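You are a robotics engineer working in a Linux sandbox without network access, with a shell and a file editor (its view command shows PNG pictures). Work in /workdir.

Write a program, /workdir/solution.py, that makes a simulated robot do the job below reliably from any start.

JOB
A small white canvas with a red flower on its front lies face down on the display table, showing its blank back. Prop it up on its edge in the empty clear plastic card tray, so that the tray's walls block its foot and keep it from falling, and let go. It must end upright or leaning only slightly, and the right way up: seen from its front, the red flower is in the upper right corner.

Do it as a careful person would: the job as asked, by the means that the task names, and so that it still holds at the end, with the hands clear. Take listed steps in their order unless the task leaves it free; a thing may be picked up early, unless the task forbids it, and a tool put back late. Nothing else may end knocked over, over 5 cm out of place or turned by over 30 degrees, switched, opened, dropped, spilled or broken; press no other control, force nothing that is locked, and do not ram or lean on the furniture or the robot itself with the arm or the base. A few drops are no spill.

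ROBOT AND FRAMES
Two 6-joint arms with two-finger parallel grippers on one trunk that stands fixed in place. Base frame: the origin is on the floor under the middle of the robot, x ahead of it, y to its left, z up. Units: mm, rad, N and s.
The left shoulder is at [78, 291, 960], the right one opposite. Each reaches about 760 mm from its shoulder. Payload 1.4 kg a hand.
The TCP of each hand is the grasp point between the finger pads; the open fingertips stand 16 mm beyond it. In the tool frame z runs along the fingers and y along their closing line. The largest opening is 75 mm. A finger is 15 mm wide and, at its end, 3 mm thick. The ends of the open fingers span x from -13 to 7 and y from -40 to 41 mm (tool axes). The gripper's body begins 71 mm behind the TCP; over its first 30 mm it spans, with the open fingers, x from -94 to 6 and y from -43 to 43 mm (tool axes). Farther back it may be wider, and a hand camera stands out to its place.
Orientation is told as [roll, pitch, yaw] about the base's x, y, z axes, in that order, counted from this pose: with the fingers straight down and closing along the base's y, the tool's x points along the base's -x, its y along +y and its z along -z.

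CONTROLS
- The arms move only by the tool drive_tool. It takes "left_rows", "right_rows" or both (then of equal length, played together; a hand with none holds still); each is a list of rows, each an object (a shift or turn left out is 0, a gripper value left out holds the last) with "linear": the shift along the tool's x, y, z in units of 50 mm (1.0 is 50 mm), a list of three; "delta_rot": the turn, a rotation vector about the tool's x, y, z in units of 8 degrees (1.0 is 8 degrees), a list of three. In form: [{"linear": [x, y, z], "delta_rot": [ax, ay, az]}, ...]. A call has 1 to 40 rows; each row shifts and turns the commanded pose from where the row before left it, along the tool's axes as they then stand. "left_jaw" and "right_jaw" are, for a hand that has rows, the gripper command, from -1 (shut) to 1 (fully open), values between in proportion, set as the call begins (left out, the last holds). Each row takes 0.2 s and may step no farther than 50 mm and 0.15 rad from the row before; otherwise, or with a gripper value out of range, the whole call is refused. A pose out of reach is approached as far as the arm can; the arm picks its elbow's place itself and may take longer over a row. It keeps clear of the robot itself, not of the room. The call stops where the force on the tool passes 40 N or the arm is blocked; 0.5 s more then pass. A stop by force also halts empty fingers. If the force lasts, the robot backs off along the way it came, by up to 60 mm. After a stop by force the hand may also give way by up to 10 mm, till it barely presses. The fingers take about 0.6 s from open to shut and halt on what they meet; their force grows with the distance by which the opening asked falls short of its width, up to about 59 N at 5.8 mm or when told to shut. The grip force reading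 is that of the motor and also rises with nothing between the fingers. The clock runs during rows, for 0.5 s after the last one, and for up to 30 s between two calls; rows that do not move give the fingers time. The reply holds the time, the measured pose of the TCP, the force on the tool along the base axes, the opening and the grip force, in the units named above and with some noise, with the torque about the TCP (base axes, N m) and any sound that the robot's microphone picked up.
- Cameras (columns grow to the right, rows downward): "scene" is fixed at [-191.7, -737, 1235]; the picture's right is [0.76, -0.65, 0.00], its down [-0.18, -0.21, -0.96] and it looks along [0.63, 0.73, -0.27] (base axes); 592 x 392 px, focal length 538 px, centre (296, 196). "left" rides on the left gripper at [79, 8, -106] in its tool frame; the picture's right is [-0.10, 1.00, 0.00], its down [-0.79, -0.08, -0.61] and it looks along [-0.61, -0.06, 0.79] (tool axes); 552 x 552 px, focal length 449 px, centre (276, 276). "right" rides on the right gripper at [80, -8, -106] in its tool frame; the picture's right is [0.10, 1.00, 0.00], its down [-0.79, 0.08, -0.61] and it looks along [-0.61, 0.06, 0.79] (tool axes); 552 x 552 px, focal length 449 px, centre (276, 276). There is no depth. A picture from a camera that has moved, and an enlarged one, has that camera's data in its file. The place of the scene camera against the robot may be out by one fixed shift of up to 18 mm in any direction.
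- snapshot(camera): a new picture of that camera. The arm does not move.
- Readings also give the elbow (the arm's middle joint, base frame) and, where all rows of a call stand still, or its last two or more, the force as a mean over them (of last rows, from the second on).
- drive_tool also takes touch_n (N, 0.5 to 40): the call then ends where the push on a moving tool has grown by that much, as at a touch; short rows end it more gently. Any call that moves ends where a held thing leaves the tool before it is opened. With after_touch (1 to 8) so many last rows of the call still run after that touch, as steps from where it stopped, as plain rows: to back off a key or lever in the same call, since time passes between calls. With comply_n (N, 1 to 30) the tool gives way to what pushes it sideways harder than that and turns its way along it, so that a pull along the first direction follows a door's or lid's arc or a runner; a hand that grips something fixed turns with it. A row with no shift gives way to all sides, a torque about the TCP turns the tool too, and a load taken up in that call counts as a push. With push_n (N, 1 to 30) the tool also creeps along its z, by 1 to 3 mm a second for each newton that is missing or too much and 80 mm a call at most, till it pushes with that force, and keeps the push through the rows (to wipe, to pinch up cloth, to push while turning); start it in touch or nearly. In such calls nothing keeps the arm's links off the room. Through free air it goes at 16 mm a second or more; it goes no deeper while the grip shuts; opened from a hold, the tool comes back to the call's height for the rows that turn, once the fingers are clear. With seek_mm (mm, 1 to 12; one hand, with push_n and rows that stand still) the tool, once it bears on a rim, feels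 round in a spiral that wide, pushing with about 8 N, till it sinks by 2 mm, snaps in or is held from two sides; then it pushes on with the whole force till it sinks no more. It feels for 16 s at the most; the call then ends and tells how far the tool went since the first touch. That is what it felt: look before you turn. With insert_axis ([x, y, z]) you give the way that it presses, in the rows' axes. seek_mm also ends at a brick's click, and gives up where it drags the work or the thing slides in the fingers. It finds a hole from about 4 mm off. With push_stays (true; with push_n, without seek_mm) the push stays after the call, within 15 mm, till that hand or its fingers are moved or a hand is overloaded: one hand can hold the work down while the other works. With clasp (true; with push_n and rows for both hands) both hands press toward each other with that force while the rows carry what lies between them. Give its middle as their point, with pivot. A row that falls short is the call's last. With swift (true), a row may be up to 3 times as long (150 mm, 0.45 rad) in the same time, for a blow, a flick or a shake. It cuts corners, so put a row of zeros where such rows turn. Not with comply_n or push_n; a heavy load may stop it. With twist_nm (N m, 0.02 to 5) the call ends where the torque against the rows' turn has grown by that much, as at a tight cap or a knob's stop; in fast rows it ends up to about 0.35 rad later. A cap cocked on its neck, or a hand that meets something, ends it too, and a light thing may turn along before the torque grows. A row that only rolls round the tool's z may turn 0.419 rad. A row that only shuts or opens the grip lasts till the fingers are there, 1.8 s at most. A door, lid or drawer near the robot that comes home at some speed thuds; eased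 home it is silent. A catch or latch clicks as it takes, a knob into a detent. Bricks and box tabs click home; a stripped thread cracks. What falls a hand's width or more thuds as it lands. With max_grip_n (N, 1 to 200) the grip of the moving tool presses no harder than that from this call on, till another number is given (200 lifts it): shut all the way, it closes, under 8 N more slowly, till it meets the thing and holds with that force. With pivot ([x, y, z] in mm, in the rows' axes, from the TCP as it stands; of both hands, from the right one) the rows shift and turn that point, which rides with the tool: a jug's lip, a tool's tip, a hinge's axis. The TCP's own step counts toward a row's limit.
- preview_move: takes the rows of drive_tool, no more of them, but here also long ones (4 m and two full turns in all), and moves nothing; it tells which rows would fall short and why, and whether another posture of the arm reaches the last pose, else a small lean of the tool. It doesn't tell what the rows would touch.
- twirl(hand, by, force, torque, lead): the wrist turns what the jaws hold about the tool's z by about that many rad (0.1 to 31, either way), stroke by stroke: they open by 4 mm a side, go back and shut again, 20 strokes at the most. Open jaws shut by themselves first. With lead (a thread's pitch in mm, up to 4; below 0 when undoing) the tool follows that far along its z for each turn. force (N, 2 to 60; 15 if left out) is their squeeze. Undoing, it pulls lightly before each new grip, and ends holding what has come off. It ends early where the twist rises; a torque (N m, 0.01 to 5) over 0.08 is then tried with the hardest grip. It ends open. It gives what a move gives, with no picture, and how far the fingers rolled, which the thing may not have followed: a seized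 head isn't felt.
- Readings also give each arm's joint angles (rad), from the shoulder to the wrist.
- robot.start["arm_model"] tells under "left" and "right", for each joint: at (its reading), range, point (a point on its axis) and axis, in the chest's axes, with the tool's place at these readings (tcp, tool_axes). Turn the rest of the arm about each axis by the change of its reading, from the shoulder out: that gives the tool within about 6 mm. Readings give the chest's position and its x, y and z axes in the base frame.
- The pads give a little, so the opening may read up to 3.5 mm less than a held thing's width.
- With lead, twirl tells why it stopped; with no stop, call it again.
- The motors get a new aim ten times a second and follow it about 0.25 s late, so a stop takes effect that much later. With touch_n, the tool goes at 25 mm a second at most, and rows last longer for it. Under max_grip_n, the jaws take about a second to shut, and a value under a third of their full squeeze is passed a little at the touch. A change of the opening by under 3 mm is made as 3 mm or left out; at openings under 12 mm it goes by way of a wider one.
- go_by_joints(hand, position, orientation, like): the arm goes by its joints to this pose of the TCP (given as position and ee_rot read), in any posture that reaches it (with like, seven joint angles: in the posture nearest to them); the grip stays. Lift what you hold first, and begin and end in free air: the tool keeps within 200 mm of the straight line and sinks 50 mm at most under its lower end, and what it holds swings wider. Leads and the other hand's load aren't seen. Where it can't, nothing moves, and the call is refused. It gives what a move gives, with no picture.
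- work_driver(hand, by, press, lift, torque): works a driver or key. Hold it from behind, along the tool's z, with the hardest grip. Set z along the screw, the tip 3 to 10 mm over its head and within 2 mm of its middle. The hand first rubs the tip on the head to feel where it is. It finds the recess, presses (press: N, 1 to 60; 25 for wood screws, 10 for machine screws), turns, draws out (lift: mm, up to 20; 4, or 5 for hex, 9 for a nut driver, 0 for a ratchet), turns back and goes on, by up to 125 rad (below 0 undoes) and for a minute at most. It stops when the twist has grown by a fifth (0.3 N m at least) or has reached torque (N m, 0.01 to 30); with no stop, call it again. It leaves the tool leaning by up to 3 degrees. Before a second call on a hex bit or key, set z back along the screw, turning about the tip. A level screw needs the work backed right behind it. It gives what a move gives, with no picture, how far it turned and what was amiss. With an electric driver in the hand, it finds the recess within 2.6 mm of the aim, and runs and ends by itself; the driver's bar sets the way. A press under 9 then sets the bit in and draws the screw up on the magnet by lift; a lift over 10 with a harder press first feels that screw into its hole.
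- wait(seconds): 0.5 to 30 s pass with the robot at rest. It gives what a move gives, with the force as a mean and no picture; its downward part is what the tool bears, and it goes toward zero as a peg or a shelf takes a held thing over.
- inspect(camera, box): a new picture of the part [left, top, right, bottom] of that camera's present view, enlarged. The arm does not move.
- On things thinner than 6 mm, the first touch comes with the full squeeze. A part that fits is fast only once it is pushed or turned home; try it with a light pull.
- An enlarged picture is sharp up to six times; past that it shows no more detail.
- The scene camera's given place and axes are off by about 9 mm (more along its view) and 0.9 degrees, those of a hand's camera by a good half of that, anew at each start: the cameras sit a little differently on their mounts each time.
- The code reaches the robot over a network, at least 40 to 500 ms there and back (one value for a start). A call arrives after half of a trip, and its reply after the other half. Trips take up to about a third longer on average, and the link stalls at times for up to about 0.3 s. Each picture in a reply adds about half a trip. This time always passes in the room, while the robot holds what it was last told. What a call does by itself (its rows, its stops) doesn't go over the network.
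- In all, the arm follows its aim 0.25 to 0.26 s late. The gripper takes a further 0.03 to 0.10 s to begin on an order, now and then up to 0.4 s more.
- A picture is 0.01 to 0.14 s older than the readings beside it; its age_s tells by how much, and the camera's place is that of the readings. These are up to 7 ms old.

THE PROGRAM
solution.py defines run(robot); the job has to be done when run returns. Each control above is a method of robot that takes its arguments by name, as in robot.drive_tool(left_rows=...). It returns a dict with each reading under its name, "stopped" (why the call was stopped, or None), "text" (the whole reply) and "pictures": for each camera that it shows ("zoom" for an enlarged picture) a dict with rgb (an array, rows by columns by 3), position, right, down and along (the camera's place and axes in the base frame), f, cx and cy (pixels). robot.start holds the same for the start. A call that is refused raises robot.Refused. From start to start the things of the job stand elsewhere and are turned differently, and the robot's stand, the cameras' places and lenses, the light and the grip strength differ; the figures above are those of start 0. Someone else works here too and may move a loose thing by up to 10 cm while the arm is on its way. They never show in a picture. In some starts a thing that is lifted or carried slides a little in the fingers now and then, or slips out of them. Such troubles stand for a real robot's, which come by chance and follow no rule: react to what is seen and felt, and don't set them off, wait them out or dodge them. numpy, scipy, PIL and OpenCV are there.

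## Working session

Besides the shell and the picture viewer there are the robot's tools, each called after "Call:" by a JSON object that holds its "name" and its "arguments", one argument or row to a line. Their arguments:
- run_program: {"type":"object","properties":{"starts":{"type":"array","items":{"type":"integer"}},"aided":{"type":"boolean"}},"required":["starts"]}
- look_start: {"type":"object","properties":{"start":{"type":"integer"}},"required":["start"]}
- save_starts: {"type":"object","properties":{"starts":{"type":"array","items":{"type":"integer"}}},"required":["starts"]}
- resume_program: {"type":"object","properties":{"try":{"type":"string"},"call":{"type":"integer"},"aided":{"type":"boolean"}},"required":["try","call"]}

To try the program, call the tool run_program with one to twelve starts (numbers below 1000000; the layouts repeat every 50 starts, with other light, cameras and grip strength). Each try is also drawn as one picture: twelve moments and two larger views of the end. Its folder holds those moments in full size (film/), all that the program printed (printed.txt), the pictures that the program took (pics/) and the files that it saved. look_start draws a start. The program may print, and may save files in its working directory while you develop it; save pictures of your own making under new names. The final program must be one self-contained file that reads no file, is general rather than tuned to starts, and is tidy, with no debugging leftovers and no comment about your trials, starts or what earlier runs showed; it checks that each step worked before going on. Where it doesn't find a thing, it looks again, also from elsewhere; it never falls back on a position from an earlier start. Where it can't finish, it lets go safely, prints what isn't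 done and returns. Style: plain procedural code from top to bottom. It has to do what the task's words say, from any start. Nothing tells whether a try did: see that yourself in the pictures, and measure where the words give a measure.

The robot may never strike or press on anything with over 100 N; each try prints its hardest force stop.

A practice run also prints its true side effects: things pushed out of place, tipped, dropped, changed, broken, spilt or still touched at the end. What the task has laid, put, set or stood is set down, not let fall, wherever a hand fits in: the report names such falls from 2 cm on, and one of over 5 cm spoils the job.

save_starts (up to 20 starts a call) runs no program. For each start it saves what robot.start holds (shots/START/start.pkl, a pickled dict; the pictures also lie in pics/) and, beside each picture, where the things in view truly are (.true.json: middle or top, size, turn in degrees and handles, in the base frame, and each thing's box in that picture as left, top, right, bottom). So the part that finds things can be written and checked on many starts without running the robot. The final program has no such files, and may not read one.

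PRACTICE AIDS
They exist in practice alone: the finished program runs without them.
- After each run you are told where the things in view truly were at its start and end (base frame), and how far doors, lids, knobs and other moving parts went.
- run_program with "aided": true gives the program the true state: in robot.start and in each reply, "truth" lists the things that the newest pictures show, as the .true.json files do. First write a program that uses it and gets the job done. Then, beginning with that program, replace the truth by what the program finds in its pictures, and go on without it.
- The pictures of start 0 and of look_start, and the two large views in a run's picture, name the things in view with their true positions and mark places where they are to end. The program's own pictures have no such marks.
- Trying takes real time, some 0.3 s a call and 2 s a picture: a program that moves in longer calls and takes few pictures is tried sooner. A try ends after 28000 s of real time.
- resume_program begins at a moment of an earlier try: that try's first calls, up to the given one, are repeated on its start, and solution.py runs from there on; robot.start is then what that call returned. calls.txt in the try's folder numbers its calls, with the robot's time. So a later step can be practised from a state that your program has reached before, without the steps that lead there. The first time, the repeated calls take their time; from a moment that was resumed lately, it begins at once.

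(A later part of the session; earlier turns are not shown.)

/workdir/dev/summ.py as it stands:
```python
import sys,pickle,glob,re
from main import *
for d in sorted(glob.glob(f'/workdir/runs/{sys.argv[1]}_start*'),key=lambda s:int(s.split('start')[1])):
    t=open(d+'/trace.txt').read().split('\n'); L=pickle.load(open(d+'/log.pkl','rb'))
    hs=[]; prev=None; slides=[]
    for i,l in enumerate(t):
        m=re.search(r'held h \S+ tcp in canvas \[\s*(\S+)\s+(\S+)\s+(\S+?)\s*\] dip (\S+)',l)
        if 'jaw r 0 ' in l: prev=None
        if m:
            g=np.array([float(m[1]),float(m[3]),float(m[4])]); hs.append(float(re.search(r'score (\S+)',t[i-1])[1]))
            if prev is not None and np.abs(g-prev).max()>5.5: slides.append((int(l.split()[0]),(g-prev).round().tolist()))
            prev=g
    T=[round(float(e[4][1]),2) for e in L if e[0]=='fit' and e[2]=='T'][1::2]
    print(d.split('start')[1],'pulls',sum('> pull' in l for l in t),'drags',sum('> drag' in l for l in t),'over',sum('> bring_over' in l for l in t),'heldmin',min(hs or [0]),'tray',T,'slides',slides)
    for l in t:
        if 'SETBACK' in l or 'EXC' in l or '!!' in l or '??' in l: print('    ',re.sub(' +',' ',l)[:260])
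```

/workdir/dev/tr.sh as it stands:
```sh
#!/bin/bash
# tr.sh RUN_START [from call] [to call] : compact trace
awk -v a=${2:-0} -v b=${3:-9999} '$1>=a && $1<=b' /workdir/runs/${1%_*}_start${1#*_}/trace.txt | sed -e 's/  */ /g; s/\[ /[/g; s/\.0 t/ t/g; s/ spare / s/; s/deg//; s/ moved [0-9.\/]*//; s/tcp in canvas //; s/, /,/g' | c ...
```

Call:
{"name": "run_program", "arguments": {
  "starts": [100,101,102,103,104,106,107,108,109,125,133,134],
  "aided": true
}}

```text
start 100: the program ran to its end; ended at 140 s after 69 calls; force stops 0; side effects: none; picture: runs/038_start100/film.png
truly, at the start (base frame, mm): red flower canvas middle [592.0, 81.0, 752.0], turned 180.0 degrees; right card tray top [629.0, -49.0, 742.0], turned 13.0 degrees; black loop flower middle [614.0, -313.0, 836.0], turned -89.0 degrees; contact card bundle middle [612.0, -189.0, 773.0], turned -104.0 degrees; picture sign middle [664.0, -202.0, 826.0], turned -104.0 degrees; business card stand middle [612.0, -189.0, 760.0], turned -104.0 degrees; right acrylic card tray middle [629.0, -49.0, 785.0], turned 13.0 degrees; workshop flyer pad middle [693.0, 253.0, 887.0], turned -95.0 degrees; clipboard middle [696.0, 252.0, 889.0], turned -95.0 degrees; small clear bottle middle [634.0, -338.0, 789.0], turned -90.0 degrees; clipboard clip middle [738.0, 249.0, 1015.0], turned to -1.1 degrees (shut -3.0, open 25.0)
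truly, at the end (base frame, mm): red flower canvas middle [630.0, -56.0, 804.0], turned -166.0 degrees; right card tray top [626.0, -51.0, 742.0], turned 14.0 degrees; black loop flower middle [614.0, -313.0, 836.0], turned -89.0 degrees; workshop flyer pad middle [693.0, 253.0, 887.0], turned -95.0 degrees; clipboard middle [696.0, 252.0, 889.0], turned -95.0 degrees; clipboard clip middle [738.0, 249.0, 1015.0], turned to -1.1 degrees (shut -3.0, open 25.0); wire easel middle [709.0, 251.0, 834.0], turned -95.0 degrees; small clear bottle middle [634.0, -338.0, 789.0], turned -90.0 degrees; contact card bundle middle [612.0, -189.0, 773.0], turned -104.0 degrees; picture sign middle [664.0, -202.0, 826.0], turned -104.0 degrees; business card stand middle [612.0, -189.0, 760.0], turned -104.0 degrees; mixed rose bunch middle [773.0, -316.0, 955.0], turned -90.0 degrees; gold-necked bottle middle [777.0, -336.0, 869.0], turned -90.0 degrees
truly, parts that move: clipboard clip turns from -3 (shut) to 25 (open) degrees: -1.1 at the start, -1.1 to -1.1 on the way, -1.1 at the end
Done: the canvas stands upright in the tray.

start 101: the program ran to its end; ended at 159 s after 78 calls; force stops 0; side effects: none; picture: runs/038_start101/film.png
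truly, at the start (base frame, mm): red flower canvas middle [593.0, 81.0, 752.0], turned 180.0 degrees; right card tray top [608.0, -35.0, 742.0], turned 9.0 degrees; black loop flower middle [614.0, -313.0, 836.0], turned -89.0 degrees; contact card bundle middle [611.0, -189.0, 773.0], turned -104.0 degrees; right acrylic card tray middle [608.0, -35.0, 785.0], turned 9.0 degrees; picture sign middle [664.0, -202.0, 826.0], turned -104.0 degrees; business card stand middle [611.0, -189.0, 760.0], turned -104.0 degrees; workshop flyer pad middle [693.0, 252.0, 887.0], turned -95.0 degrees; clipboard middle [697.0, 252.0, 889.0], turned -95.0 degrees; small clear bottle middle [634.0, -338.0, 789.0], turned -90.0 degrees
truly, at the end (base frame, mm): red flower canvas middle [607.0, -32.0, 804.0], turned -171.0 degrees; right card tray top [605.0, -36.0, 742.0], turned 8.0 degrees; workshop flyer pad middle [693.0, 252.0, 887.0], turned -95.0 degrees; clipboard middle [696.0, 252.0, 889.0], turned -95.0 degrees; black loop flower middle [614.0, -313.0, 836.0], turned -89.0 degrees; clipboard clip middle [738.0, 249.0, 1015.0], turned to -1.1 degrees (shut -3.0, open 25.0); wire flower middle [630.0, 419.0, 762.0], turned -90.0 degrees; wire easel middle [709.0, 251.0, 834.0], turned -95.0 degrees; wire flower middle [580.0, 516.0, 771.0], turned -102.0 degrees; small clear bottle middle [634.0, -338.0, 789.0], turned -90.0 degrees; contact card bundle middle [611.0, -189.0, 773.0], turned -104.0 degrees; picture sign middle [664.0, -202.0, 826.0], turned -104.0 degrees; potted scarlet roses middle [635.0, 609.0, 813.0], turned -90.0 degrees; business card stand middle [611.0, -189.0, 760.0], turned -104.0 degrees; green flower card middle [825.0, 489.0, 1019.0],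 turned -90.0 degrees; mixed rose bunch middle [773.0, -316.0, 955.0], turned -90.0 degrees
truly, parts that move: clipboard clip turns from -3 (shut) to 25 (open) degrees: -1.1 at the start, -1.1 to -1.1 on the way, -1.1 at the end
Done: the canvas stands upright in the tray.

start 102: the program ran to its end; ended at 150 s after 74 calls; force stops 0; side effects: none; picture: runs/038_start102/film.png
truly, at the start (base frame, mm): red flower canvas middle [643.0, 81.0, 752.0], turned 180.0 degrees; right card tray top [656.0, -46.0, 742.0], turned 158.0 degrees; right acrylic card tray middle [656.0, -46.0, 785.0], turned 158.0 degrees
truly, at the end (base frame, mm): red flower canvas middle [657.0, -39.0, 804.0], turned 159.0 degrees; right card tray top [653.0, -44.0, 742.0], turned 158.0 degrees; workshop flyer pad middle [743.0, 252.0, 887.0], turned -95.0 degrees; clipboard middle [746.0, 252.0, 889.0], turned -95.0 degrees; clipboard clip middle [788.0, 249.0, 1015.0], turned to -1.1 degrees (shut -3.0, open 25.0); wire easel middle [759.0, 251.0, 834.0], turned -95.0 degrees; black loop flower middle [664.0, -313.0, 836.0], turned -89.0 degrees; small clear bottle middle [684.0, -338.0, 789.0], turned -90.0 degrees; contact card bundle middle [661.0, -189.0, 773.0], turned -104.0 degrees; picture sign middle [714.0, -202.0, 826.0], turned -104.0 degrees; business card stand middle [661.0, -189.0, 760.0], turned -104.0 degrees; right acrylic card tray middle [653.0, -44.0, 785.0], turned 158.0 degrees; mixed rose bunch middle [823.0, -316.0, 955.0], turned -90.0 degrees
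truly, parts that move: clipboard clip turns from -3 (shut) to 25 (open) degrees: -1.1 at the start, -1.1 to -1.1 on the way, -1.1 at the end
Done: the canvas stands upright in the tray.

start 103: the program ran to its end; ended at 652 s after 250 calls; force stops 0; side effects: none; picture: runs/038_start103/film.png
truly, at the start (base frame, mm): red flower canvas middle [592.0, -19.0, 752.0], turned 180.0 degrees; right card tray top [611.0, -166.0, 742.0], turned -167.0 degrees; right acrylic card tray middle [611.0, -166.0, 785.0], turned -167.0 degrees; black loop flower middle [614.0, -413.0, 836.0], turned -89.0 degrees; contact card bundle middle [611.0, -289.0, 773.0], turned -104.0 degrees; picture sign middle [664.0, -302.0, 826.0], turned -104.0 degrees; business card stand middle [611.0, -289.0, 760.0], turned -104.0 degrees; small clear bottle middle [634.0, -438.0, 789.0], turned -90.0 degrees
truly, at the end (base frame, mm): red flower canvas middle [611.0, -165.0, 804.0], turned -168.0 degrees; right card tray top [609.0, -166.0, 742.0], turned -168.0 degrees; black loop flower middle [614.0, -413.0, 836.0], turned -89.0 degrees; workshop flyer pad middle [696.0, 146.0, 883.0], turned -89.0 degrees; clipboard middle [700.0, 146.0, 885.0], turned -89.0 degrees; clipboard clip middle [750.0, 147.0, 1007.0], turned to -0.9 degrees (shut -3.0, open 25.0); wire flower middle [630.0, 319.0, 762.0], turned -90.0 degrees; contact card bundle middle [611.0, -289.0, 773.0], turned -104.0 degrees; wire easel middle [718.0, 151.0, 834.0], turned -89.0 degrees; picture sign middle [664.0, -302.0, 826.0], turned -104.0 degrees; business card stand middle [611.0, -289.0, 760.0], turned -104.0 degrees; small clear bottle middle [634.0, -438.0, 789.0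], turned -90.0 degrees; right acrylic card tray middle [609.0, -166.0, 785.0], turned -168.0 degrees; green flower card middle [825.0, 389.0, 1019.0], turned -90.0 degrees; mixed rose bunch middle [773.0, -416.0, 955.0], turned -90.0 degrees; pink flower card middle [849.0, 331.0, 1107.0], turned -90.0 degrees
truly, parts that move: clipboard clip turns from -3 (shut) to 25 (open) degrees: -1.1 at the start, -1.1 to -0.9 on the way, -0.9 at the end
Done: the canvas stands upright in the tray.

start 104: the program ran to its end; ended at 164 s after 81 calls; force stops 0; side effects: none; picture: runs/038_start104/film.png
truly, at the start (base frame, mm): red flower canvas middle [643.0, 31.0, 752.0], turned 180.0 degrees; right card tray top [666.0, -102.0, 742.0], turned 145.0 degrees; right acrylic card tray middle [666.0, -102.0, 785.0], turned 145.0 degrees; wire flower middle [630.0, 466.0, 771.0], turned -102.0 degrees; contact card bundle middle [661.0, -239.0, 773.0], turned -104.0 degrees; black loop flower middle [664.0, -363.0, 836.0], turned -89.0 degrees; business card stand middle [661.0, -239.0, 760.0], turned -104.0 degrees; picture sign middle [714.0, -252.0, 826.0], turned -104.0 degrees
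truly, at the end (base frame, mm): red flower canvas middle [671.0, -100.0, 804.0], turned 145.0 degrees; right card tray top [666.0, -102.0, 742.0], turned 145.0 degrees; workshop flyer pad middle [743.0, 202.0, 887.0], turned -95.0 degrees; clipboard middle [746.0, 202.0, 889.0], turned -95.0 degrees; clipboard clip middle [788.0, 199.0, 1015.0], turned to -1.1 degrees (shut -3.0, open 25.0); black loop flower middle [664.0, -363.0, 836.0], turned -89.0 degrees; wire flower middle [680.0, 369.0, 762.0], turned -90.0 degrees; wire flower middle [630.0, 466.0, 771.0], turned -102.0 degrees; wire easel middle [759.0, 201.0, 834.0], turned -95.0 degrees; contact card bundle middle [661.0, -239.0, 773.0], turned -104.0 degrees; small clear bottle middle [684.0, -388.0, 789.0], turned -90.0 degrees; potted scarlet roses middle [685.0, 559.0, 813.0], turned -90.0 degrees; picture sign middle [714.0, -252.0, 826.0], turned -104.0 degrees; green flower card middle [875.0, 439.0, 1019.0], turned -90.0 degrees; business card stand middle [661.0, -239.0, 760.0], turned -104.0 degrees; pink flower card middle [899.0, 381.0, 1107.0], turned -90.0 degrees
truly, parts that move: clipboard clip turns from -3 (shut) to 25 (open) degrees: -1.1 at the start, -1.1 to -1.1 on the way, -1.1 at the end
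Done: the canvas stands upright in the tray.

start 106: the program ran to its end; ended at 340 s after 154 calls; force stops 0; side effects: none; picture: runs/038_start106/film.png
truly, at the start (base frame, mm): red flower canvas middle [643.0, 81.0, 752.0], turned 180.0 degrees; right card tray top [686.0, -64.0, 742.0], turned -160.0 degrees; black loop flower middle [664.0, -313.0, 836.0], turned -89.0 degrees; contact card bundle middle [661.0, -189.0, 773.0], turned -104.0 degrees; business card stand middle [661.0, -189.0, 760.0], turned -104.0 degrees; picture sign middle [714.0, -202.0, 826.0], turned -104.0 degrees; right acrylic card tray middle [686.0, -64.0, 785.0], turned -160.0 degrees
truly, at the end (base frame, mm): red flower canvas middle [689.0, -68.0, 804.0], turned -161.0 degrees; right card tray top [685.0, -65.0, 742.0], turned -161.0 degrees; workshop flyer pad middle [743.0, 252.0, 887.0], turned -95.0 degrees; clipboard middle [746.0, 252.0, 889.0], turned -95.0 degrees; clipboard clip middle [788.0, 249.0, 1015.0], turned to -1.1 degrees (shut -3.0, open 25.0); wire easel middle [759.0, 251.0, 834.0], turned -95.0 degrees; black loop flower middle [664.0, -313.0, 836.0], turned -89.0 degrees; small clear bottle middle [684.0, -338.0, 789.0], turned -90.0 degrees; contact card bundle middle [661.0, -189.0, 773.0], turned -104.0 degrees; picture sign middle [714.0, -202.0, 826.0], turned -104.0 degrees; business card stand middle [661.0, -189.0, 760.0], turned -104.0 degrees; right acrylic card tray middle [685.0, -65.0, 785.0], turned -161.0 degrees; mixed rose bunch middle [823.0, -316.0, 955.0], turned -90.0 degrees
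truly, parts that move: clipboard clip turns from -3 (shut) to 25 (open) degrees: -1.1 at the start, -1.1 to -1.1 on the way, -1.1 at the end
Setback: the canvas slid in the fingers.
Setback: the canvas slid in the fingers.
Setback: the canvas slid in the fingers.
Done: the canvas stands upright in the tray.

start 107: the program ran to its end; ended at 175 s after 82 calls; force stops 0; side effects: none; picture: runs/038_start107/film.png
truly, at the start (base frame, mm): red flower canvas middle [593.0, 31.0, 752.0], turned 180.0 degrees; right card tray top [600.0, -105.0, 742.0], turned 144.0 degrees; right acrylic card tray middle [600.0, -105.0, 785.0], turned 144.0 degrees; contact card bundle middle [611.0, -239.0, 773.0], turned -104.0 degrees; picture sign middle [664.0, -252.0, 826.0], turned -104.0 degrees; business card stand middle [611.0, -239.0, 760.0], turned -104.0 degrees
truly, at the end (base frame, mm): red flower canvas middle [603.0, -100.0, 804.0], turned 144.0 degrees; right card tray top [598.0, -103.0, 742.0], turned 145.0 degrees; black loop flower middle [614.0, -363.0, 836.0], turned -89.0 degrees; workshop flyer pad middle [693.0, 202.0, 887.0], turned -95.0 degrees; clipboard middle [696.0, 202.0, 889.0], turned -95.0 degrees; wire easel middle [709.0, 201.0, 834.0], turned -95.0 degrees; contact card bundle middle [611.0, -239.0, 773.0], turned -104.0 degrees; picture sign middle [664.0, -252.0, 826.0], turned -104.0 degrees; small clear bottle middle [634.0, -388.0, 789.0], turned -90.0 degrees; business card stand middle [611.0, -239.0, 760.0], turned -104.0 degrees; mixed rose bunch middle [773.0, -366.0, 955.0], turned -90.0 degrees; right acrylic card tray middle [598.0, -103.0, 785.0], turned 145.0 degrees; gold-necked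 bottle middle [776.0, -386.0, 869.0], turned -90.0 degrees
truly, parts that move: clipboard clip turns from -3 (shut) to 25 (open) degrees: -1.1 at the start, -1.1 to -1.1 on the way, -1.1 at the end
Done: the canvas stands upright in the tray.

start 108: the program ran to its end; ended at 382 s after 166 calls; force stops 0; side effects: none; picture: runs/038_start108/film.png
truly, at the start (base frame, mm): red flower canvas middle [593.0, 31.0, 752.0], turned 180.0 degrees; right card tray top [641.0, -109.0, 742.0], turned 177.0 degrees; black loop flower middle [614.0, -363.0, 836.0], turned -89.0 degrees; contact card bundle middle [611.0, -239.0, 773.0], turned -104.0 degrees; picture sign middle [664.0, -252.0, 826.0], turned -104.0 degrees; right acrylic card tray middle [641.0, -109.0, 785.0], turned 177.0 degrees; business card stand middle [611.0, -239.0, 760.0], turned -104.0 degrees
truly, at the end (base frame, mm): red flower canvas middle [639.0, -101.0, 804.0], turned 177.0 degrees; right card tray top [636.0, -108.0, 742.0], turned 176.0 degrees; black loop flower middle [614.0, -363.0, 836.0], turned -89.0 degrees; workshop flyer pad middle [704.0, 211.0, 883.0], turned -89.0 degrees; clipboard middle [708.0, 211.0, 885.0], turned -89.0 degrees; clipboard clip middle [758.0, 212.0, 1007.0], turned to -0.9 degrees (shut -3.0, open 25.0); wire flower middle [630.0, 369.0, 762.0], turned -90.0 degrees; wire flower middle [580.0, 466.0, 771.0], turned -102.0 degrees; wire easel middle [726.0, 201.0, 834.0], turned -89.0 degrees; contact card bundle middle [611.0, -239.0, 773.0], turned -104.0 degrees; small clear bottle middle [634.0, -388.0, 789.0], turned -90.0 degrees; picture sign middle [664.0, -252.0, 826.0], turned -104.0 degrees; business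 card stand middle [611.0, -239.0, 760.0], turned -104.0 degrees; green flower card middle [825.0, 439.0, 1019.0], turned -90.0 degrees; potted scarlet roses middle [635.0, 559.0, 813.0], turned -90.0 degrees; mixed rose bunch middle [773.0, -366.0, 955.0], turned -90.0 degrees
truly, parts that move: clipboard clip turns from -3 (shut) to 25 (open) degrees: -1.1 at the start, -1.1 to -0.9 on the way, -0.9 at the end
Setback: the canvas and the tray were not found.
Done: the canvas stands upright in the tray.

start 109: the program ran to its end; ended at 176 s after 78 calls; force stops 0; side effects: none; picture: runs/038_start109/film.png
truly, at the start (base frame, mm): red flower canvas middle [643.0, 31.0, 752.0], turned 180.0 degrees; right card tray top [674.0, -111.0, 742.0], turned 7.0 degrees; contact card bundle middle [661.0, -239.0, 773.0], turned -104.0 degrees; black loop flower middle [664.0, -363.0, 836.0], turned -89.0 degrees; right acrylic card tray middle [674.0, -111.0, 785.0], turned 7.0 degrees; business card stand middle [661.0, -239.0, 760.0], turned -104.0 degrees; picture sign middle [714.0, -252.0, 826.0], turned -104.0 degrees; workshop flyer pad middle [743.0, 202.0, 887.0], turned -95.0 degrees
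truly, at the end (base frame, mm): red flower canvas middle [672.0, -112.0, 804.0], turned -173.0 degrees; right card tray top [669.0, -114.0, 742.0], turned 6.0 degrees; workshop flyer pad middle [743.0, 202.0, 887.0], turned -95.0 degrees; clipboard middle [746.0, 202.0, 889.0], turned -95.0 degrees; clipboard clip middle [788.0, 199.0, 1015.0], turned to -1.1 degrees (shut -3.0, open 25.0); black loop flower middle [664.0, -363.0, 836.0], turned -89.0 degrees; wire flower middle [680.0, 369.0, 762.0], turned -90.0 degrees; wire easel middle [759.0, 201.0, 834.0], turned -95.0 degrees; wire flower middle [630.0, 466.0, 771.0], turned -102.0 degrees; contact card bundle middle [661.0, -239.0, 773.0], turned -104.0 degrees; small clear bottle middle [684.0, -388.0, 789.0], turned -90.0 degrees; picture sign middle [714.0, -252.0, 826.0], turned -104.0 degrees; green flower card middle [875.0, 439.0, 1019.0], turned -90.0 degrees; potted scarlet roses middle [685.0, 559.0, 813.0], turned -90.0 degrees; business card stand middle [661.0, -239.0, 760.0], turned -104.0 degrees; pink flower card middle [899.0, 381.0, 1107.0], turned -90.0 degrees
truly, parts that move: clipboard clip turns from -3 (shut) to 25 (open) degrees: -1.1 at the start, -1.1 to -1.1 on the way, -1.1 at the end
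Done: the canvas stands upright in the tray.

start 125: the program ran to its end; ended at 268 s after 144 calls; force stops 0; side effects: none; picture: runs/038_start125/film.png
truly, at the start (base frame, mm): red flower canvas middle [642.0, 81.0, 752.0], turned -180.0 degrees; right card tray top [751.0, -10.0, 742.0], turned 1.0 degrees
truly, at the end (base frame, mm): red flower canvas middle [732.0, -12.0, 804.0], turned 180.0 degrees; right card tray top [730.0, -14.0, 742.0], turned -2.0 degrees; workshop flyer pad middle [743.0, 252.0, 887.0], turned -95.0 degrees; clipboard middle [746.0, 252.0, 889.0], turned -95.0 degrees; wire flower middle [680.0, 419.0, 762.0], turned -90.0 degrees; wire flower middle [630.0, 516.0, 771.0], turned -102.0 degrees; clipboard clip middle [788.0, 249.0, 1015.0], turned to -1.1 degrees (shut -3.0, open 25.0); black loop flower middle [664.0, -313.0, 836.0], turned -89.0 degrees; wire easel middle [759.0, 251.0, 834.0], turned -95.0 degrees; potted scarlet roses middle [685.0, 609.0, 813.0], turned -90.0 degrees; green flower card middle [875.0, 489.0, 1019.0], turned -90.0 degrees; small clear bottle middle [684.0, -338.0, 789.0], turned -90.0 degrees; contact card bundle middle [661.0, -189.0, 773.0], turned -104.0 degrees; picture sign middle [714.0, -202.0, 826.0], turned -104.0 degrees; teal flower card middle [899.0, 431.0, 867.0], turned -90.0 degrees; pink flower card middle [899.0, 431.0, 1107.0], turned -90.0 degrees
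truly, parts that move: clipboard clip turns from -3 (shut) to 25 (open) degrees: -1.1 at the start, -1.1 to -1.1 on the way, -1.1 at the end
Done: the canvas stands upright in the tray.

start 133: the program ran to its end; ended at 345 s after 165 calls; force stops 0; side effects: none; picture: runs/038_start133/film.png
truly, at the start (base frame, mm): red flower canvas middle [642.0, -19.0, 752.0], turned -180.0 degrees; right card tray top [751.0, -110.0, 742.0], turned 1.0 degrees; contact card bundle middle [661.0, -289.0, 773.0], turned -104.0 degrees
truly, at the end (base frame, mm): red flower canvas middle [734.0, -117.0, 804.0], turned 180.0 degrees; right card tray top [731.0, -113.0, 742.0], turned 0.0 degrees; workshop flyer pad middle [743.0, 152.0, 887.0], turned -95.0 degrees; clipboard middle [746.0, 152.0, 889.0], turned -95.0 degrees; clipboard clip middle [788.0, 149.0, 1015.0], turned to -1.1 degrees (shut -3.0, open 25.0); wire flower middle [680.0, 319.0, 762.0], turned -90.0 degrees; wire flower middle [630.0, 416.0, 771.0], turned -102.0 degrees; wire easel middle [759.0, 151.0, 834.0], turned -95.0 degrees; black loop flower middle [664.0, -413.0, 836.0], turned -89.0 degrees; potted scarlet roses middle [685.0, 509.0, 813.0], turned -90.0 degrees; green flower card middle [875.0, 389.0, 1019.0], turned -90.0 degrees; pink flower card middle [899.0, 331.0, 1107.0], turned -90.0 degrees; contact card bundle middle [661.0, -289.0, 773.0], turned -104.0 degrees; picture sign middle [714.0, -302.0, 826.0], turned -104.0 degrees; business card stand middle [661.0, -289.0, 760.0], turned -104.0 degrees; green and yellow flower card middle [954.0, 283.0, 1019.0], turned 30.0 degrees
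truly, parts that move: clipboard clip turns from -3 (shut) to 25 (open) degrees: -1.1 at the start, -1.1 to -1.1 on the way, -1.1 at the end
Setback: the canvas slid in the fingers.
Setback: the canvas slid in the fingers.
Done: the canvas stands upright in the tray.

start 134: the program ran to its end; ended at 196 s after 98 calls; force stops 0; side effects: none; picture: runs/038_start134/film.png
truly, at the start (base frame, mm): red flower canvas middle [642.0, 31.0, 752.0], turned -180.0 degrees; right card tray top [751.0, -60.0, 742.0], turned 1.0 degrees; contact card bundle middle [661.0, -239.0, 773.0], turned -104.0 degrees; business card stand middle [661.0, -239.0, 760.0], turned -104.0 degrees; picture sign middle [714.0, -252.0, 826.0], turned -104.0 degrees
truly, at the end (base frame, mm): red flower canvas middle [748.0, -59.0, 804.0], turned 178.0 degrees; right card tray top [745.0, -58.0, 742.0], turned -2.0 degrees; workshop flyer pad middle [743.0, 202.0, 887.0], turned -95.0 degrees; clipboard middle [746.0, 202.0, 889.0], turned -95.0 degrees; clipboard clip middle [788.0, 199.0, 1015.0], turned to -1.1 degrees (shut -3.0, open 25.0); wire flower middle [680.0, 369.0, 762.0], turned -90.0 degrees; wire flower middle [630.0, 466.0, 771.0], turned -102.0 degrees; black loop flower middle [664.0, -363.0, 836.0], turned -89.0 degrees; wire easel middle [759.0, 201.0, 834.0], turned -95.0 degrees; potted scarlet roses middle [685.0, 559.0, 813.0], turned -90.0 degrees; green flower card middle [875.0, 439.0, 1019.0], turned -90.0 degrees; contact card bundle middle [661.0, -239.0, 773.0], turned -104.0 degrees; small clear bottle middle [684.0, -388.0, 789.0], turned -90.0 degrees; picture sign middle [714.0, -252.0, 826.0], turned -104.0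 degrees; pink flower card middle [899.0, 381.0, 1107.0], turned -90.0 degrees; business card stand middle [661.0, -239.0, 760.0], turned -104.0 degrees
truly, parts that move: clipboard clip turns from -3 (shut) to 25 (open) degrees: -1.1 at the start, -1.1 to -1.1 on the way, -1.1 at the end; card spinner carousel turns from 0 (shut) to 360 (open) degrees: 0 at the start, 0 to 0 on the way, 0 at the end
Setback: the canvas slid in the fingers.
Done: the canvas stands upright in the tray.
```

```bash
cd /workdir/dev; python summ.py 038; for s in 103 108; do echo == $s; ./tr.sh 038_$s 0 400 | sed 's/ T=.*//' | grep "EDGE\|chose\|> pull\|> drag\|> survey\|> start_w" | awk '{printf "%s | ", $0} NR%4==0{print ""}' | cut -c1-220 | head -24; done
```

```text
100 pulls 1 drags 0 over 1 heldmin 1.83 tray [1.37, 1.11, 1.06, 0.95] slides []
101 pulls 2 drags 0 over 1 heldmin 1.79 tray [1.0, 1.1, 1.03, 1.1] slides []
102 pulls 1 drags 0 over 1 heldmin 1.52 tray [0.91, 1.18, 1.21, 0.81] slides []
103 pulls 8 drags 11 over 1 heldmin 1.79 tray [1.55, 1.11, 1.02, 1.03] slides []
104 pulls 2 drags 0 over 1 heldmin 1.59 tray [1.31, 1.05, 1.08, 0.74] slides []
106 pulls 4 drags 0 over 1 heldmin 1.76 tray [1.08, 0.76, 0.49, 0.74, 0.6] slides [(112, [-4.0, 15.0, -0.0])]
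107 pulls 2 drags 0 over 1 heldmin 1.67 tray [1.33, 1.04, 1.1, 0.82] slides [(57, [-2.0, -8.0, -1.0])]
108 pulls 6 drags 1 over 1 heldmin 1.65 tray [0.49, 0.59, 0.66, 0.88, 0.08, 1.32, 1.08, 1.09, 0.52] slides [(145, [12.0, -3.0, 0.0])]
      21 50.7 SETBACK the canvas and the tray were not found ['do_job', 'survey'] C=[593, 31, 752] y180.0 t90 T=[641, -109, 785] y177.0 t0
109 pulls 2 drags 0 over 1 heldmin 1.76 tray [1.25, 1.07, 1.08, 0.95] slides []
125 pulls 3 drags 0 over 4 heldmin 1.76 tray [1.14, 1.06, 1.04, 1.07, 1.12, 1.26, 0.72] slides [(75, [6.0, -0.0, 1.0])]
133 pulls 3 drags 0 over 4 heldmin 0.33 tray [1.09, 0.98, 0.95, 1.12, 1.12, 1.03, 0.47] slides [(69, [1.0, 35.0, 2.0]), (85, [-1.0, 37.0, 1.0]), (140, [2.0, 8.0, -1.0])]
134 pulls 2 drags 0 over 1 heldmin 1.77 tray [0.76, 1.09, 1.32, 1.32, 0.75] slides []
== 103
 0 0.0 > survey |  3 5.4 EDGE [552.5 -16.6 740.0 hx0.5 upz+ t0.0] inset 43.0 |  7 17.6 EDGE [553.9 -11.8 740.0 hx1.0 upz+ t0.0] inset 43.2 |  7 17.6 chose (12,35,-10) | 
 7 17.6 > pull |  18 43.2 EDGE [554.3 -35.2 740.0 hx1.5 upz+ t0.0] inset 105.1 |  18 43.2 > drag |  18 43.2 chose ((30,10),45,-15) | 
 27 73.3 EDGE [553.4 -38.8 740.0 hx1.0 upz+ t0.0] inset 105.0 |  27 73.3 > drag |  27 73.3 chose ((30,10),45,-15) |  36 102.8 EDGE [552.9 -37.1 740.0 hx1.0 upz+ t0.0] inset 102.5 | 
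 36 102.8 > drag |  36 102.8 chose ((30,10),45,-15) |  45 132.1 EDGE [552.9 -35.9 740.0 hx1.5 upz+ t0.0] inset 99.5 |  45 132.1 > drag | 
 45 132.1 chose ((30,10),45,-15) |  54 161.7 EDGE [552.9 -37.6 740.0 hx1.0 upz+ t0.0] inset 99.0 |  54 161.7 > drag |  54 161.7 chose ((30,10),45,-15) | 
 63 190.7 EDGE [553.4 -36.5 740.0 hx1.0 upz+ t0.0] inset 96.6 |  63 190.7 > drag |  63 190.7 chose ((30,10),45,-15) |  72 219.5 EDGE [552.9 -36.7 740.0 hx1.0 upz+ t0.0] inset 96.6 | 
 72 219.5 > drag |  72 219.5 chose ((30,10),45,-15) |  81 249.0 EDGE [553.9 -36.6 740.0 hx1.0 upz+ t0.0] inset 96.1 |  81 249.0 > drag | 
 81 249.0 chose ((30,10),45,-15) |  90 278.5 EDGE [552.9 -37.7 740.0 hx1.0 upz+ t0.0] inset 95.8 |  90 278.5 > drag |  90 278.5 chose ((30,10),45,-15) | 
 99 307.9 EDGE [553.4 -37.6 740.0 hx1.0 upz+ t0.0] inset 95.3 |  99 307.9 > drag |  99 307.9 chose ((30,10),45,-15) | 108 337.6 EDGE [553.4 -36.3 740.0 hx1.0 upz+ t0.0] inset 91.3 | 
108 337.6 chose (24,25,-20) | 108 337.6 > pull | 119 364.8 EDGE [540.3 -30.1 740.0 hx-2.0 upz+ t0.0] inset 92.2 | 119 364.8 chose (24,25,-20) | 
119 364.8 > pull | 131 393.9 EDGE [554.4 -28.4 740.0 hx1.5 upz+ t0.0] inset 91.5 | 131 393.9 chose (24,25,-20) | 131 393.9 > pull | 
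142 421.2 EDGE [554.5 -34.4 740.0 hx1.5 upz+ t0.0] inset 88.9 | 142 421.2 > drag | 142 421.2 chose ((30,10),50,-15) | 153 453.0 EDGE [552.6 -37.9 740.0 hx1.0 upz+ t0.0] inset 54.7 | 
153 453.0 chose (12,30,-20) | 153 453.0 > pull | 164 480.5 EDGE [554.1 -36.8 740.0 hx1.5 upz+ t0.0] inset 45.4 | 164 480.5 chose (12,30,-10) | 
164 480.5 > pull | 175 507.3 EDGE [552.6 -38.4 740.0 hx1.5 upz+ t0.0] inset 44.2 | 175 507.3 chose (12,30,-20) | 175 507.3 > pull | 
184 532.7 EDGE [553.6 -37.2 740.0 hx1.5 upz+ t0.0] inset 30.8 | 184 532.7 chose (12,35,-20) | 184 532.7 > pull | 197 562.1 EDGE [554.2 -39.0 740.0 hx1.5 upz+ t0.0] inset 13.5 | 
197 562.1 > start_watching | 201 568.5 chose (1,0,0,0) | 201 568.5 chose 25 | 227 616.9 chose (1,0,0,0) | 
231 621.0 chose (1,0,0,0) | 
== 108
 0 0.0 > survey |  3 5.8 EDGE [561.9 13.8 740.0 hx-3.5 upz+ t0.0] inset 42.8 |  7 15.1 EDGE [562.0 18.8 740.0 hx-3.5 upz+ t0.0] inset 42.8 |  11 25.2 EDGE [553.9 21.1 740.0 hx-5.0 upz+ t0.0] inset 43.2 | 
 15 35.0 EDGE [566.3 15.8 740.0 hx-3.5 upz+ t0.0] inset 43.3 |  19 44.1 EDGE [546.1 16.6 740.0 hx-5.0 upz+ t0.0] inset 42.7 |  25 55.6 > survey |  28 59.7 EDGE [561.6 16.7 740.0 hx-3.5 upz+ t0.0] inset 42.8 | 
 32 71.0 EDGE [552.3 27.0 740.0 hx-4.5 upz+ t0.0] inset 43.1 |  32 71.0 chose (12,35,0) |  32 71.0 > pull |  43 97.8 EDGE [553.4 21.9 740.0 hx-5.0 upz+ t0.0] inset 105.7 | 
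 43 97.8 chose (24,25,-20) |  43 97.8 > pull |  55 127.0 EDGE [552.9 21.9 740.0 hx-4.5 upz+ t0.0] inset 105.7 |  55 127.0 chose (24,25,-20) | 
 55 127.0 > pull |  68 157.3 EDGE [552.9 21.9 740.0 hx-5.0 upz+ t0.0] inset 103.8 |  68 157.3 chose (24,25,-10) |  68 157.3 > pull | 
 80 187.2 EDGE [552.4 22.9 740.0 hx-4.5 upz+ t0.0] inset 99.9 |  80 187.2 chose (24,25,-20) |  80 187.2 > pull |  93 219.6 EDGE [553.1 18.3 740.0 hx-4.5 upz+ t0.0] inset 104.1 | 
 93 219.6 > drag |  93 219.6 chose ((30,10),50,-15) | 104 253.8 EDGE [551.8 20.6 740.0 hx-4.5 upz+ t0.0] inset 65.4 | 104 253.8 chose (12,30,0) | 
104 253.8 > pull | 113 279.3 EDGE [550.8 20.7 740.0 hx-4.5 upz+ t0.0] inset 21.9 | 113 279.3 > start_watching | 117 286.0 chose (1,0,0,0) | 
117 286.0 chose 10 | 143 341.2 chose (1,0,0,0) | 147 345.8 chose (1,0,0,0) | 
```

```bash
cd /workdir/dev; ls; wc -l parts/*; cat build.sh; cat parts/a_geometry.py
```

```text
__pycache__
aik.py
base.py
build.sh
cross.py
cross2.py
cross3.py
data.py
dr.py
e1.py
e2.py
e3.py
e4.py
e5.py
e6.py
e7.py
ed.py
f2.py
feas.py
h1.py
h2.py
h3.py
j1.py
kin.py
lays.py
m1.py
m2.py
main.py
mont.py
parts
parts_v2
parts_v3
parts_v4
plan.py
plan2.py
r1.py
r2.py
rel.py
show.py
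summ.py
t1.py
t2.py
t3.py
t4.py
t5.py
t6.py
t7.py
t8.py
t9.py
tr.sh
v1.py
v2.py
v3.py
v4.py
v5.py
vis.py
wrap.py
x1.py
x2.py
x3.py
x4.py
x5.py
x6.py
  133 parts/a_geometry.py
  145 parts/b_arms.py
  278 parts/c_vision.py
  584 parts/d_job.py
 1140 total
#!/bin/bash
cd /workdir/dev; cat parts/*.py > main.py
if [ "$1" = final ]; then cp main.py ../solution.py; else cat main.py wrap.py $1 > ../solution.py; fi
python -m pyflakes main.py 2>/dev/null || python -m py_compile main.py
"""Stand the face-down flower canvas upright in the clear card tray.

The left hand draws the canvas part way over the table's edge and then watches with its camera.
The right hand takes the canvas by its faces, stands it up, takes it again from above and sets it
into the tray. Lengths are in mm. A pose is a 4 x 4 matrix. The canvas's axes are x along its
width, y out of its front and z to the top of the picture; the tray's are x along it and y
toward its tall wall.
"""
import itertools
from types import SimpleNamespace

import cv2
import numpy as np
from scipy.ndimage import gaussian_filter1d
from scipy.spatial.transform import Rotation

X, Y, Z = np.eye(3)
TABLE = 740.0
HALF = np.array([54.0, 12.5, 61.0])
CANVAS_BOXES = [[(-53.7, -12.3, -60.7), (53.7, 9.3, 60.7)]]
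FLOWER_ANGLE = -15.0
TRAY_FLOOR = 2.5
OVER_WALL = 115.0
TRAY_BOXES = [[(-59.1, -30.2, 1.3), (59.1, 30.2, 1.3)],
              [(-59.1, 29.7, 2), (59.1, 29.7, 89.5)],
              [(-59.1, -29.7, 2), (59.1, -29.7, 21.5)],
              [(-58.6, -28.3, 2), (-58.6, 28.3, 59.7)],
              [(58.6, -28.3, 2), (58.6, 28.3, 59.7)]]
TIP_ANGLE = 12.0
OVER_EDGE = 20.0
HAND_HULL = [*itertools.product((-15, 9), (-17, 17), [18]), *itertools.product((-96, 10), (-45, 45), (-71, -200))]
CANVAS_HULL = (HALF + 2) * list(itertools.product((-1, 1), repeat=3))
FINGERTIP = np.array([0.0, 0.0, 16.0])
JOINTS = [0, 1, 3, 4, 5, 6]
JOINT_LAG = np.array([3.3, 13, 7.5, 7, 4.5, 4.5]) / 1000
JOINT_GIVE = np.array([10, 10, 10, 54, 54, 54]) / 1e6
LOAD_SAG = np.array([0, -6, -4, -13, 0, 0]) / 1000
PROFILE_STEP = 0.35


class Setback(Exception):
    """A step did not work out; the job goes on from a fresh look."""


class Slide(Setback):
    """The canvas has slid far in the fingers."""


# Geometry

def unit(v):
    return v / (np.linalg.norm(v, axis=-1, keepdims=True) + 1e-12)


def turn(vector):
    return cv2.Rodrigues(np.asarray(vector, float))[0]


def turn_of(R):
    return Rotation.from_matrix(R).as_rotvec()


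def about(axis, degrees):
    return turn(np.radians(degrees) * axis)


def heading_of(v):
    return np.degrees(np.arctan2(v[1], v[0]))


def pose(R=np.eye(3), position=(0, 0, 0)):
    T = np.eye(4)
    T[:3, :3], T[:3, 3] = R, position
    return T


def rot(T):
    return T[:3, :3]


def at(T, local=(0, 0, 0)):
    return np.asarray(local, float) @ rot(T).T + T[:3, 3]


def moved(T, shift):
    return pose(rot(T), at(T) + shift)


def inverse(T):
    return np.linalg.inv(T)


def between(A, B, share):
    R = turn(share * turn_of(rot(B) @ rot(A).T)) @ rot(A)
    return pose(R, at(A) + share * (at(B) - at(A)))


def apart(A, B):
    """Distance in mm and angle in degrees between two poses."""
    return np.linalg.norm(at(A) - at(B)), np.degrees(np.linalg.norm(turn_of(rot(A) @ rot(B).T)))


def close(A, B, mm, degrees):
    distance, angle = apart(A, B)
    return distance <= mm and angle <= degrees


def pointing(heading, dip):
    """Tool axes with the fingers along a heading, dipped below level, closing sideways."""
    return about(Z, heading) @ about(Y, 90 + dip)


def height(canvas):
    """How far the canvas's lowest corner is above the table."""
    return at(canvas)[2] - np.abs(rot(canvas)[2]) @ HALF - TABLE


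def at_height(canvas, clearance):
    return moved(canvas, (clearance - height(canvas)) * Z)


def lies(canvas):
    return abs(canvas[2, 1]) > 0.7


def at_rest(canvas):
    """The canvas set squarely on the table on the face that is most nearly down."""
    up = rot(canvas)[:, np.abs(rot(canvas)[2]).argmax()]
    axis = np.cross(up * np.sign(up[2]), Z)
    R = turn(unit(axis) * np.arcsin(np.linalg.norm(axis))) @ rot(canvas)
    return at_height(pose(R, at(canvas)), 0)
```

```bash
cd /workdir/dev; cat parts/b_arms.py
```

```text
# Arms

def make_arm(robot, name):
    start = robot.start
    model = {key: np.array(value, float) for key, value in start['arm_model'][name].items()}
    arm = SimpleNamespace(
        robot=robot, name=name, chest=pose(np.array(start['chest axes']).T, start['chest position']),
        axes=unit(model['axis'][JOINTS]), points=model['point'][JOINTS], home=model['at'][JOINTS],
        limits=model['range'][JOINTS].T, tool=pose(model['tool_axes'].T, model['tcp']),
        sag=np.zeros(6), lean=np.zeros(6), tilt=np.eye(3), offset=np.zeros(3), grip=None)
    upper, fore = unit(np.diff(arm.points[1:4], axis=0))
    arm.straight = arm.home[2] - np.arccos(upper @ fore)
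    take_readings(arm, start)
    arm.aim = arm.q.copy()
    arm.lens = start['pictures'][name]
    arm.camera = inverse(forward(arm, arm.q)[0]) @ camera_pose(arm.lens)
    seat_camera(arm)
    return arm


def take_readings(arm, reply):
    arm.q = np.array(reply[arm.name + '_joint angles'], float)[JOINTS]
    arm.width = reply[arm.name + '_width']


def forward(arm, q):
    """The tool's pose by the motors at the joint angles q, and the joints' axes and places."""
    R, t = rot(arm.chest), at(arm.chest)
    axes, points = [], []
    for axis, point, change in zip(arm.axes, arm.points, q - arm.home):
        axes.append(R @ axis)
        points.append(R @ point + t)
        R = R @ turn(axis * change)
        t = points[-1] - R @ point
    return pose(R, t) @ arm.tool, np.array(axes), np.array(points)


def hand(arm):
    """The tool's pose, corrected by what the cameras have shown."""
    T = forward(arm, arm.q)[0]
    return pose(arm.tilt @ rot(T), at(T) + arm.offset)


def correct(arm, true_hand):
    T = forward(arm, arm.q)[0]
    arm.tilt, arm.offset = rot(true_hand) @ rot(T).T, at(true_hand) - at(T)


def solve(arm, goal):
    """Joint angles for a tool pose, and the degrees to spare there (negative if out of reach)."""
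    R, position = arm.tilt.T @ rot(goal), at(goal) - arm.offset
    lowest, highest = arm.limits.copy()
    lowest[2] = arm.straight + 0.2
    answers = []
    for q in (np.array([0.5, 1.0, 1.3, 0.0, 1.57, 0.0]), arm.q):
        for _ in range(40):
            T, axes, points = forward(arm, q)
            error = np.r_[(position - at(T)) / 200, turn_of(R @ rot(T).T)]
            J = np.hstack([np.cross(axes, at(T) - points) / 200, axes])
            step = np.linalg.solve(J @ J.T + 1e-3 * np.eye(6), J @ error)
            before, q = q, np.clip(q + step * min(1, 0.4 / (np.abs(step).max() + 1e-9)), lowest, highest)
            if np.abs(q - before).max() < 1e-4:
                break
        spare = np.minimum(q - lowest, highest - q) * [1, 1, 0.4, 1, 1, 1]
        answers.append((q, np.degrees(spare.min() - np.linalg.norm(error))))
        if answers[-1][1] > -10:
            break
    return max(answers, key=lambda answer: answer[1])


def easiest(arm, options, poses_of, wanted=5):
    """The first option whose poses all leave the joints room, or else the best one in reach."""
    best, most = None, 0
    for option in options:
        spare = 90
        for goal in poses_of(option):
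            spare = min(spare, solve(arm, goal)[1])
            if spare <= most:
                break
        if spare >= wanted:
            return option
        if spare > most:
            best, most = option, spare
    if best is None:
        raise Setback(f'the work is out of reach of the {arm.name} arm')
    return best


def drive(arm, rows, jaw=None, **limits):
    if jaw is not None:
        limits[arm.name + '_jaw'] = jaw
    for first in range(0, len(rows), 40):
        reply = arm.robot.drive_tool(**{arm.name + '_rows': rows[first:first + 40]}, **limits)
        take_readings(arm, reply)
        if reply['stopped'] or 'out of reach' in reply['text']:
            arm.aim, arm.lean = arm.q.copy(), np.zeros(6)
            raise Setback(reply['stopped'] or f'the {arm.name} arm fell short')


def open_to(arm, width, **limits):
    drive(arm, [{}] * 2, jaw=width / 37.5 - 1, **limits)


def rows_to(arm, aim, pace):
    """Rows that take the commanded joint angles straight to a new aim."""
    aim, count = np.clip(aim, *(arm.limits + [[0.01], [-0.01]])), 1
    while True:
        path = [forward(arm, angles)[0] for angles in np.linspace(arm.aim, aim, count + 1)]
        steps = [inverse(A) @ B for A, B in zip(path, path[1:])]
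        if all(close(step, pose(), pace, min(0.3 * pace, 8)) for step in steps):
            break
        count += 1 + count // 4
    arm.aim = aim
    return [{'linear': (at(step) / 50).tolist(), 'delta_rot': (turn_of(rot(step)) / np.radians(8)).tolist()}
            for step in steps if not close(step, pose(), 0.01, 0.01)]


def go(arm, *goals, pace=25, free=True, push=(0, 0, 0)):
    """Move through tool poses, aiming each soft joint past its goal by its friction, its sag and any push in N."""
    answers = [solve(arm, goal) for goal in goals]
    if min(spare for _, spare in answers) < -3:
        raise Setback(f'a pose is out of reach of the {arm.name} arm')
    T, axes, points = forward(arm, arm.q)
    lean = JOINT_GIVE * (np.cross(axes, at(T, FINGERTIP) - points) @ push)
    sag = arm.sag + (0 if arm.grip is None else LOAD_SAG)
    rows, q = [], arm.q
    for wanted, _ in answers:
        way = np.sign(wanted - q) * (np.abs(wanted - q) > 0.2 * JOINT_LAG)
        taut = np.where(way, q + sag + way * JOINT_LAG, arm.aim - arm.lean) + lean
        rows += rows_to(arm, taut, 25) + rows_to(arm, taut + wanted - q, pace)
        q, arm.lean = wanted, lean
    drive(arm, rows + [{}])
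    if free:
        arm.sag = np.clip(arm.sag + 0.3 * np.abs(way) * (q - arm.q), -0.03, 0.03)


def settle(arm, *goals, pace=25, within=3.0):
    """Move, then repeat the last pose till the readings agree with it."""
    go(arm, *goals, pace=pace)
    for _ in range(4):
        if close(hand(arm), goals[-1], within, 1.2):
            break
        go(arm, goals[-1], pace=pace)
```

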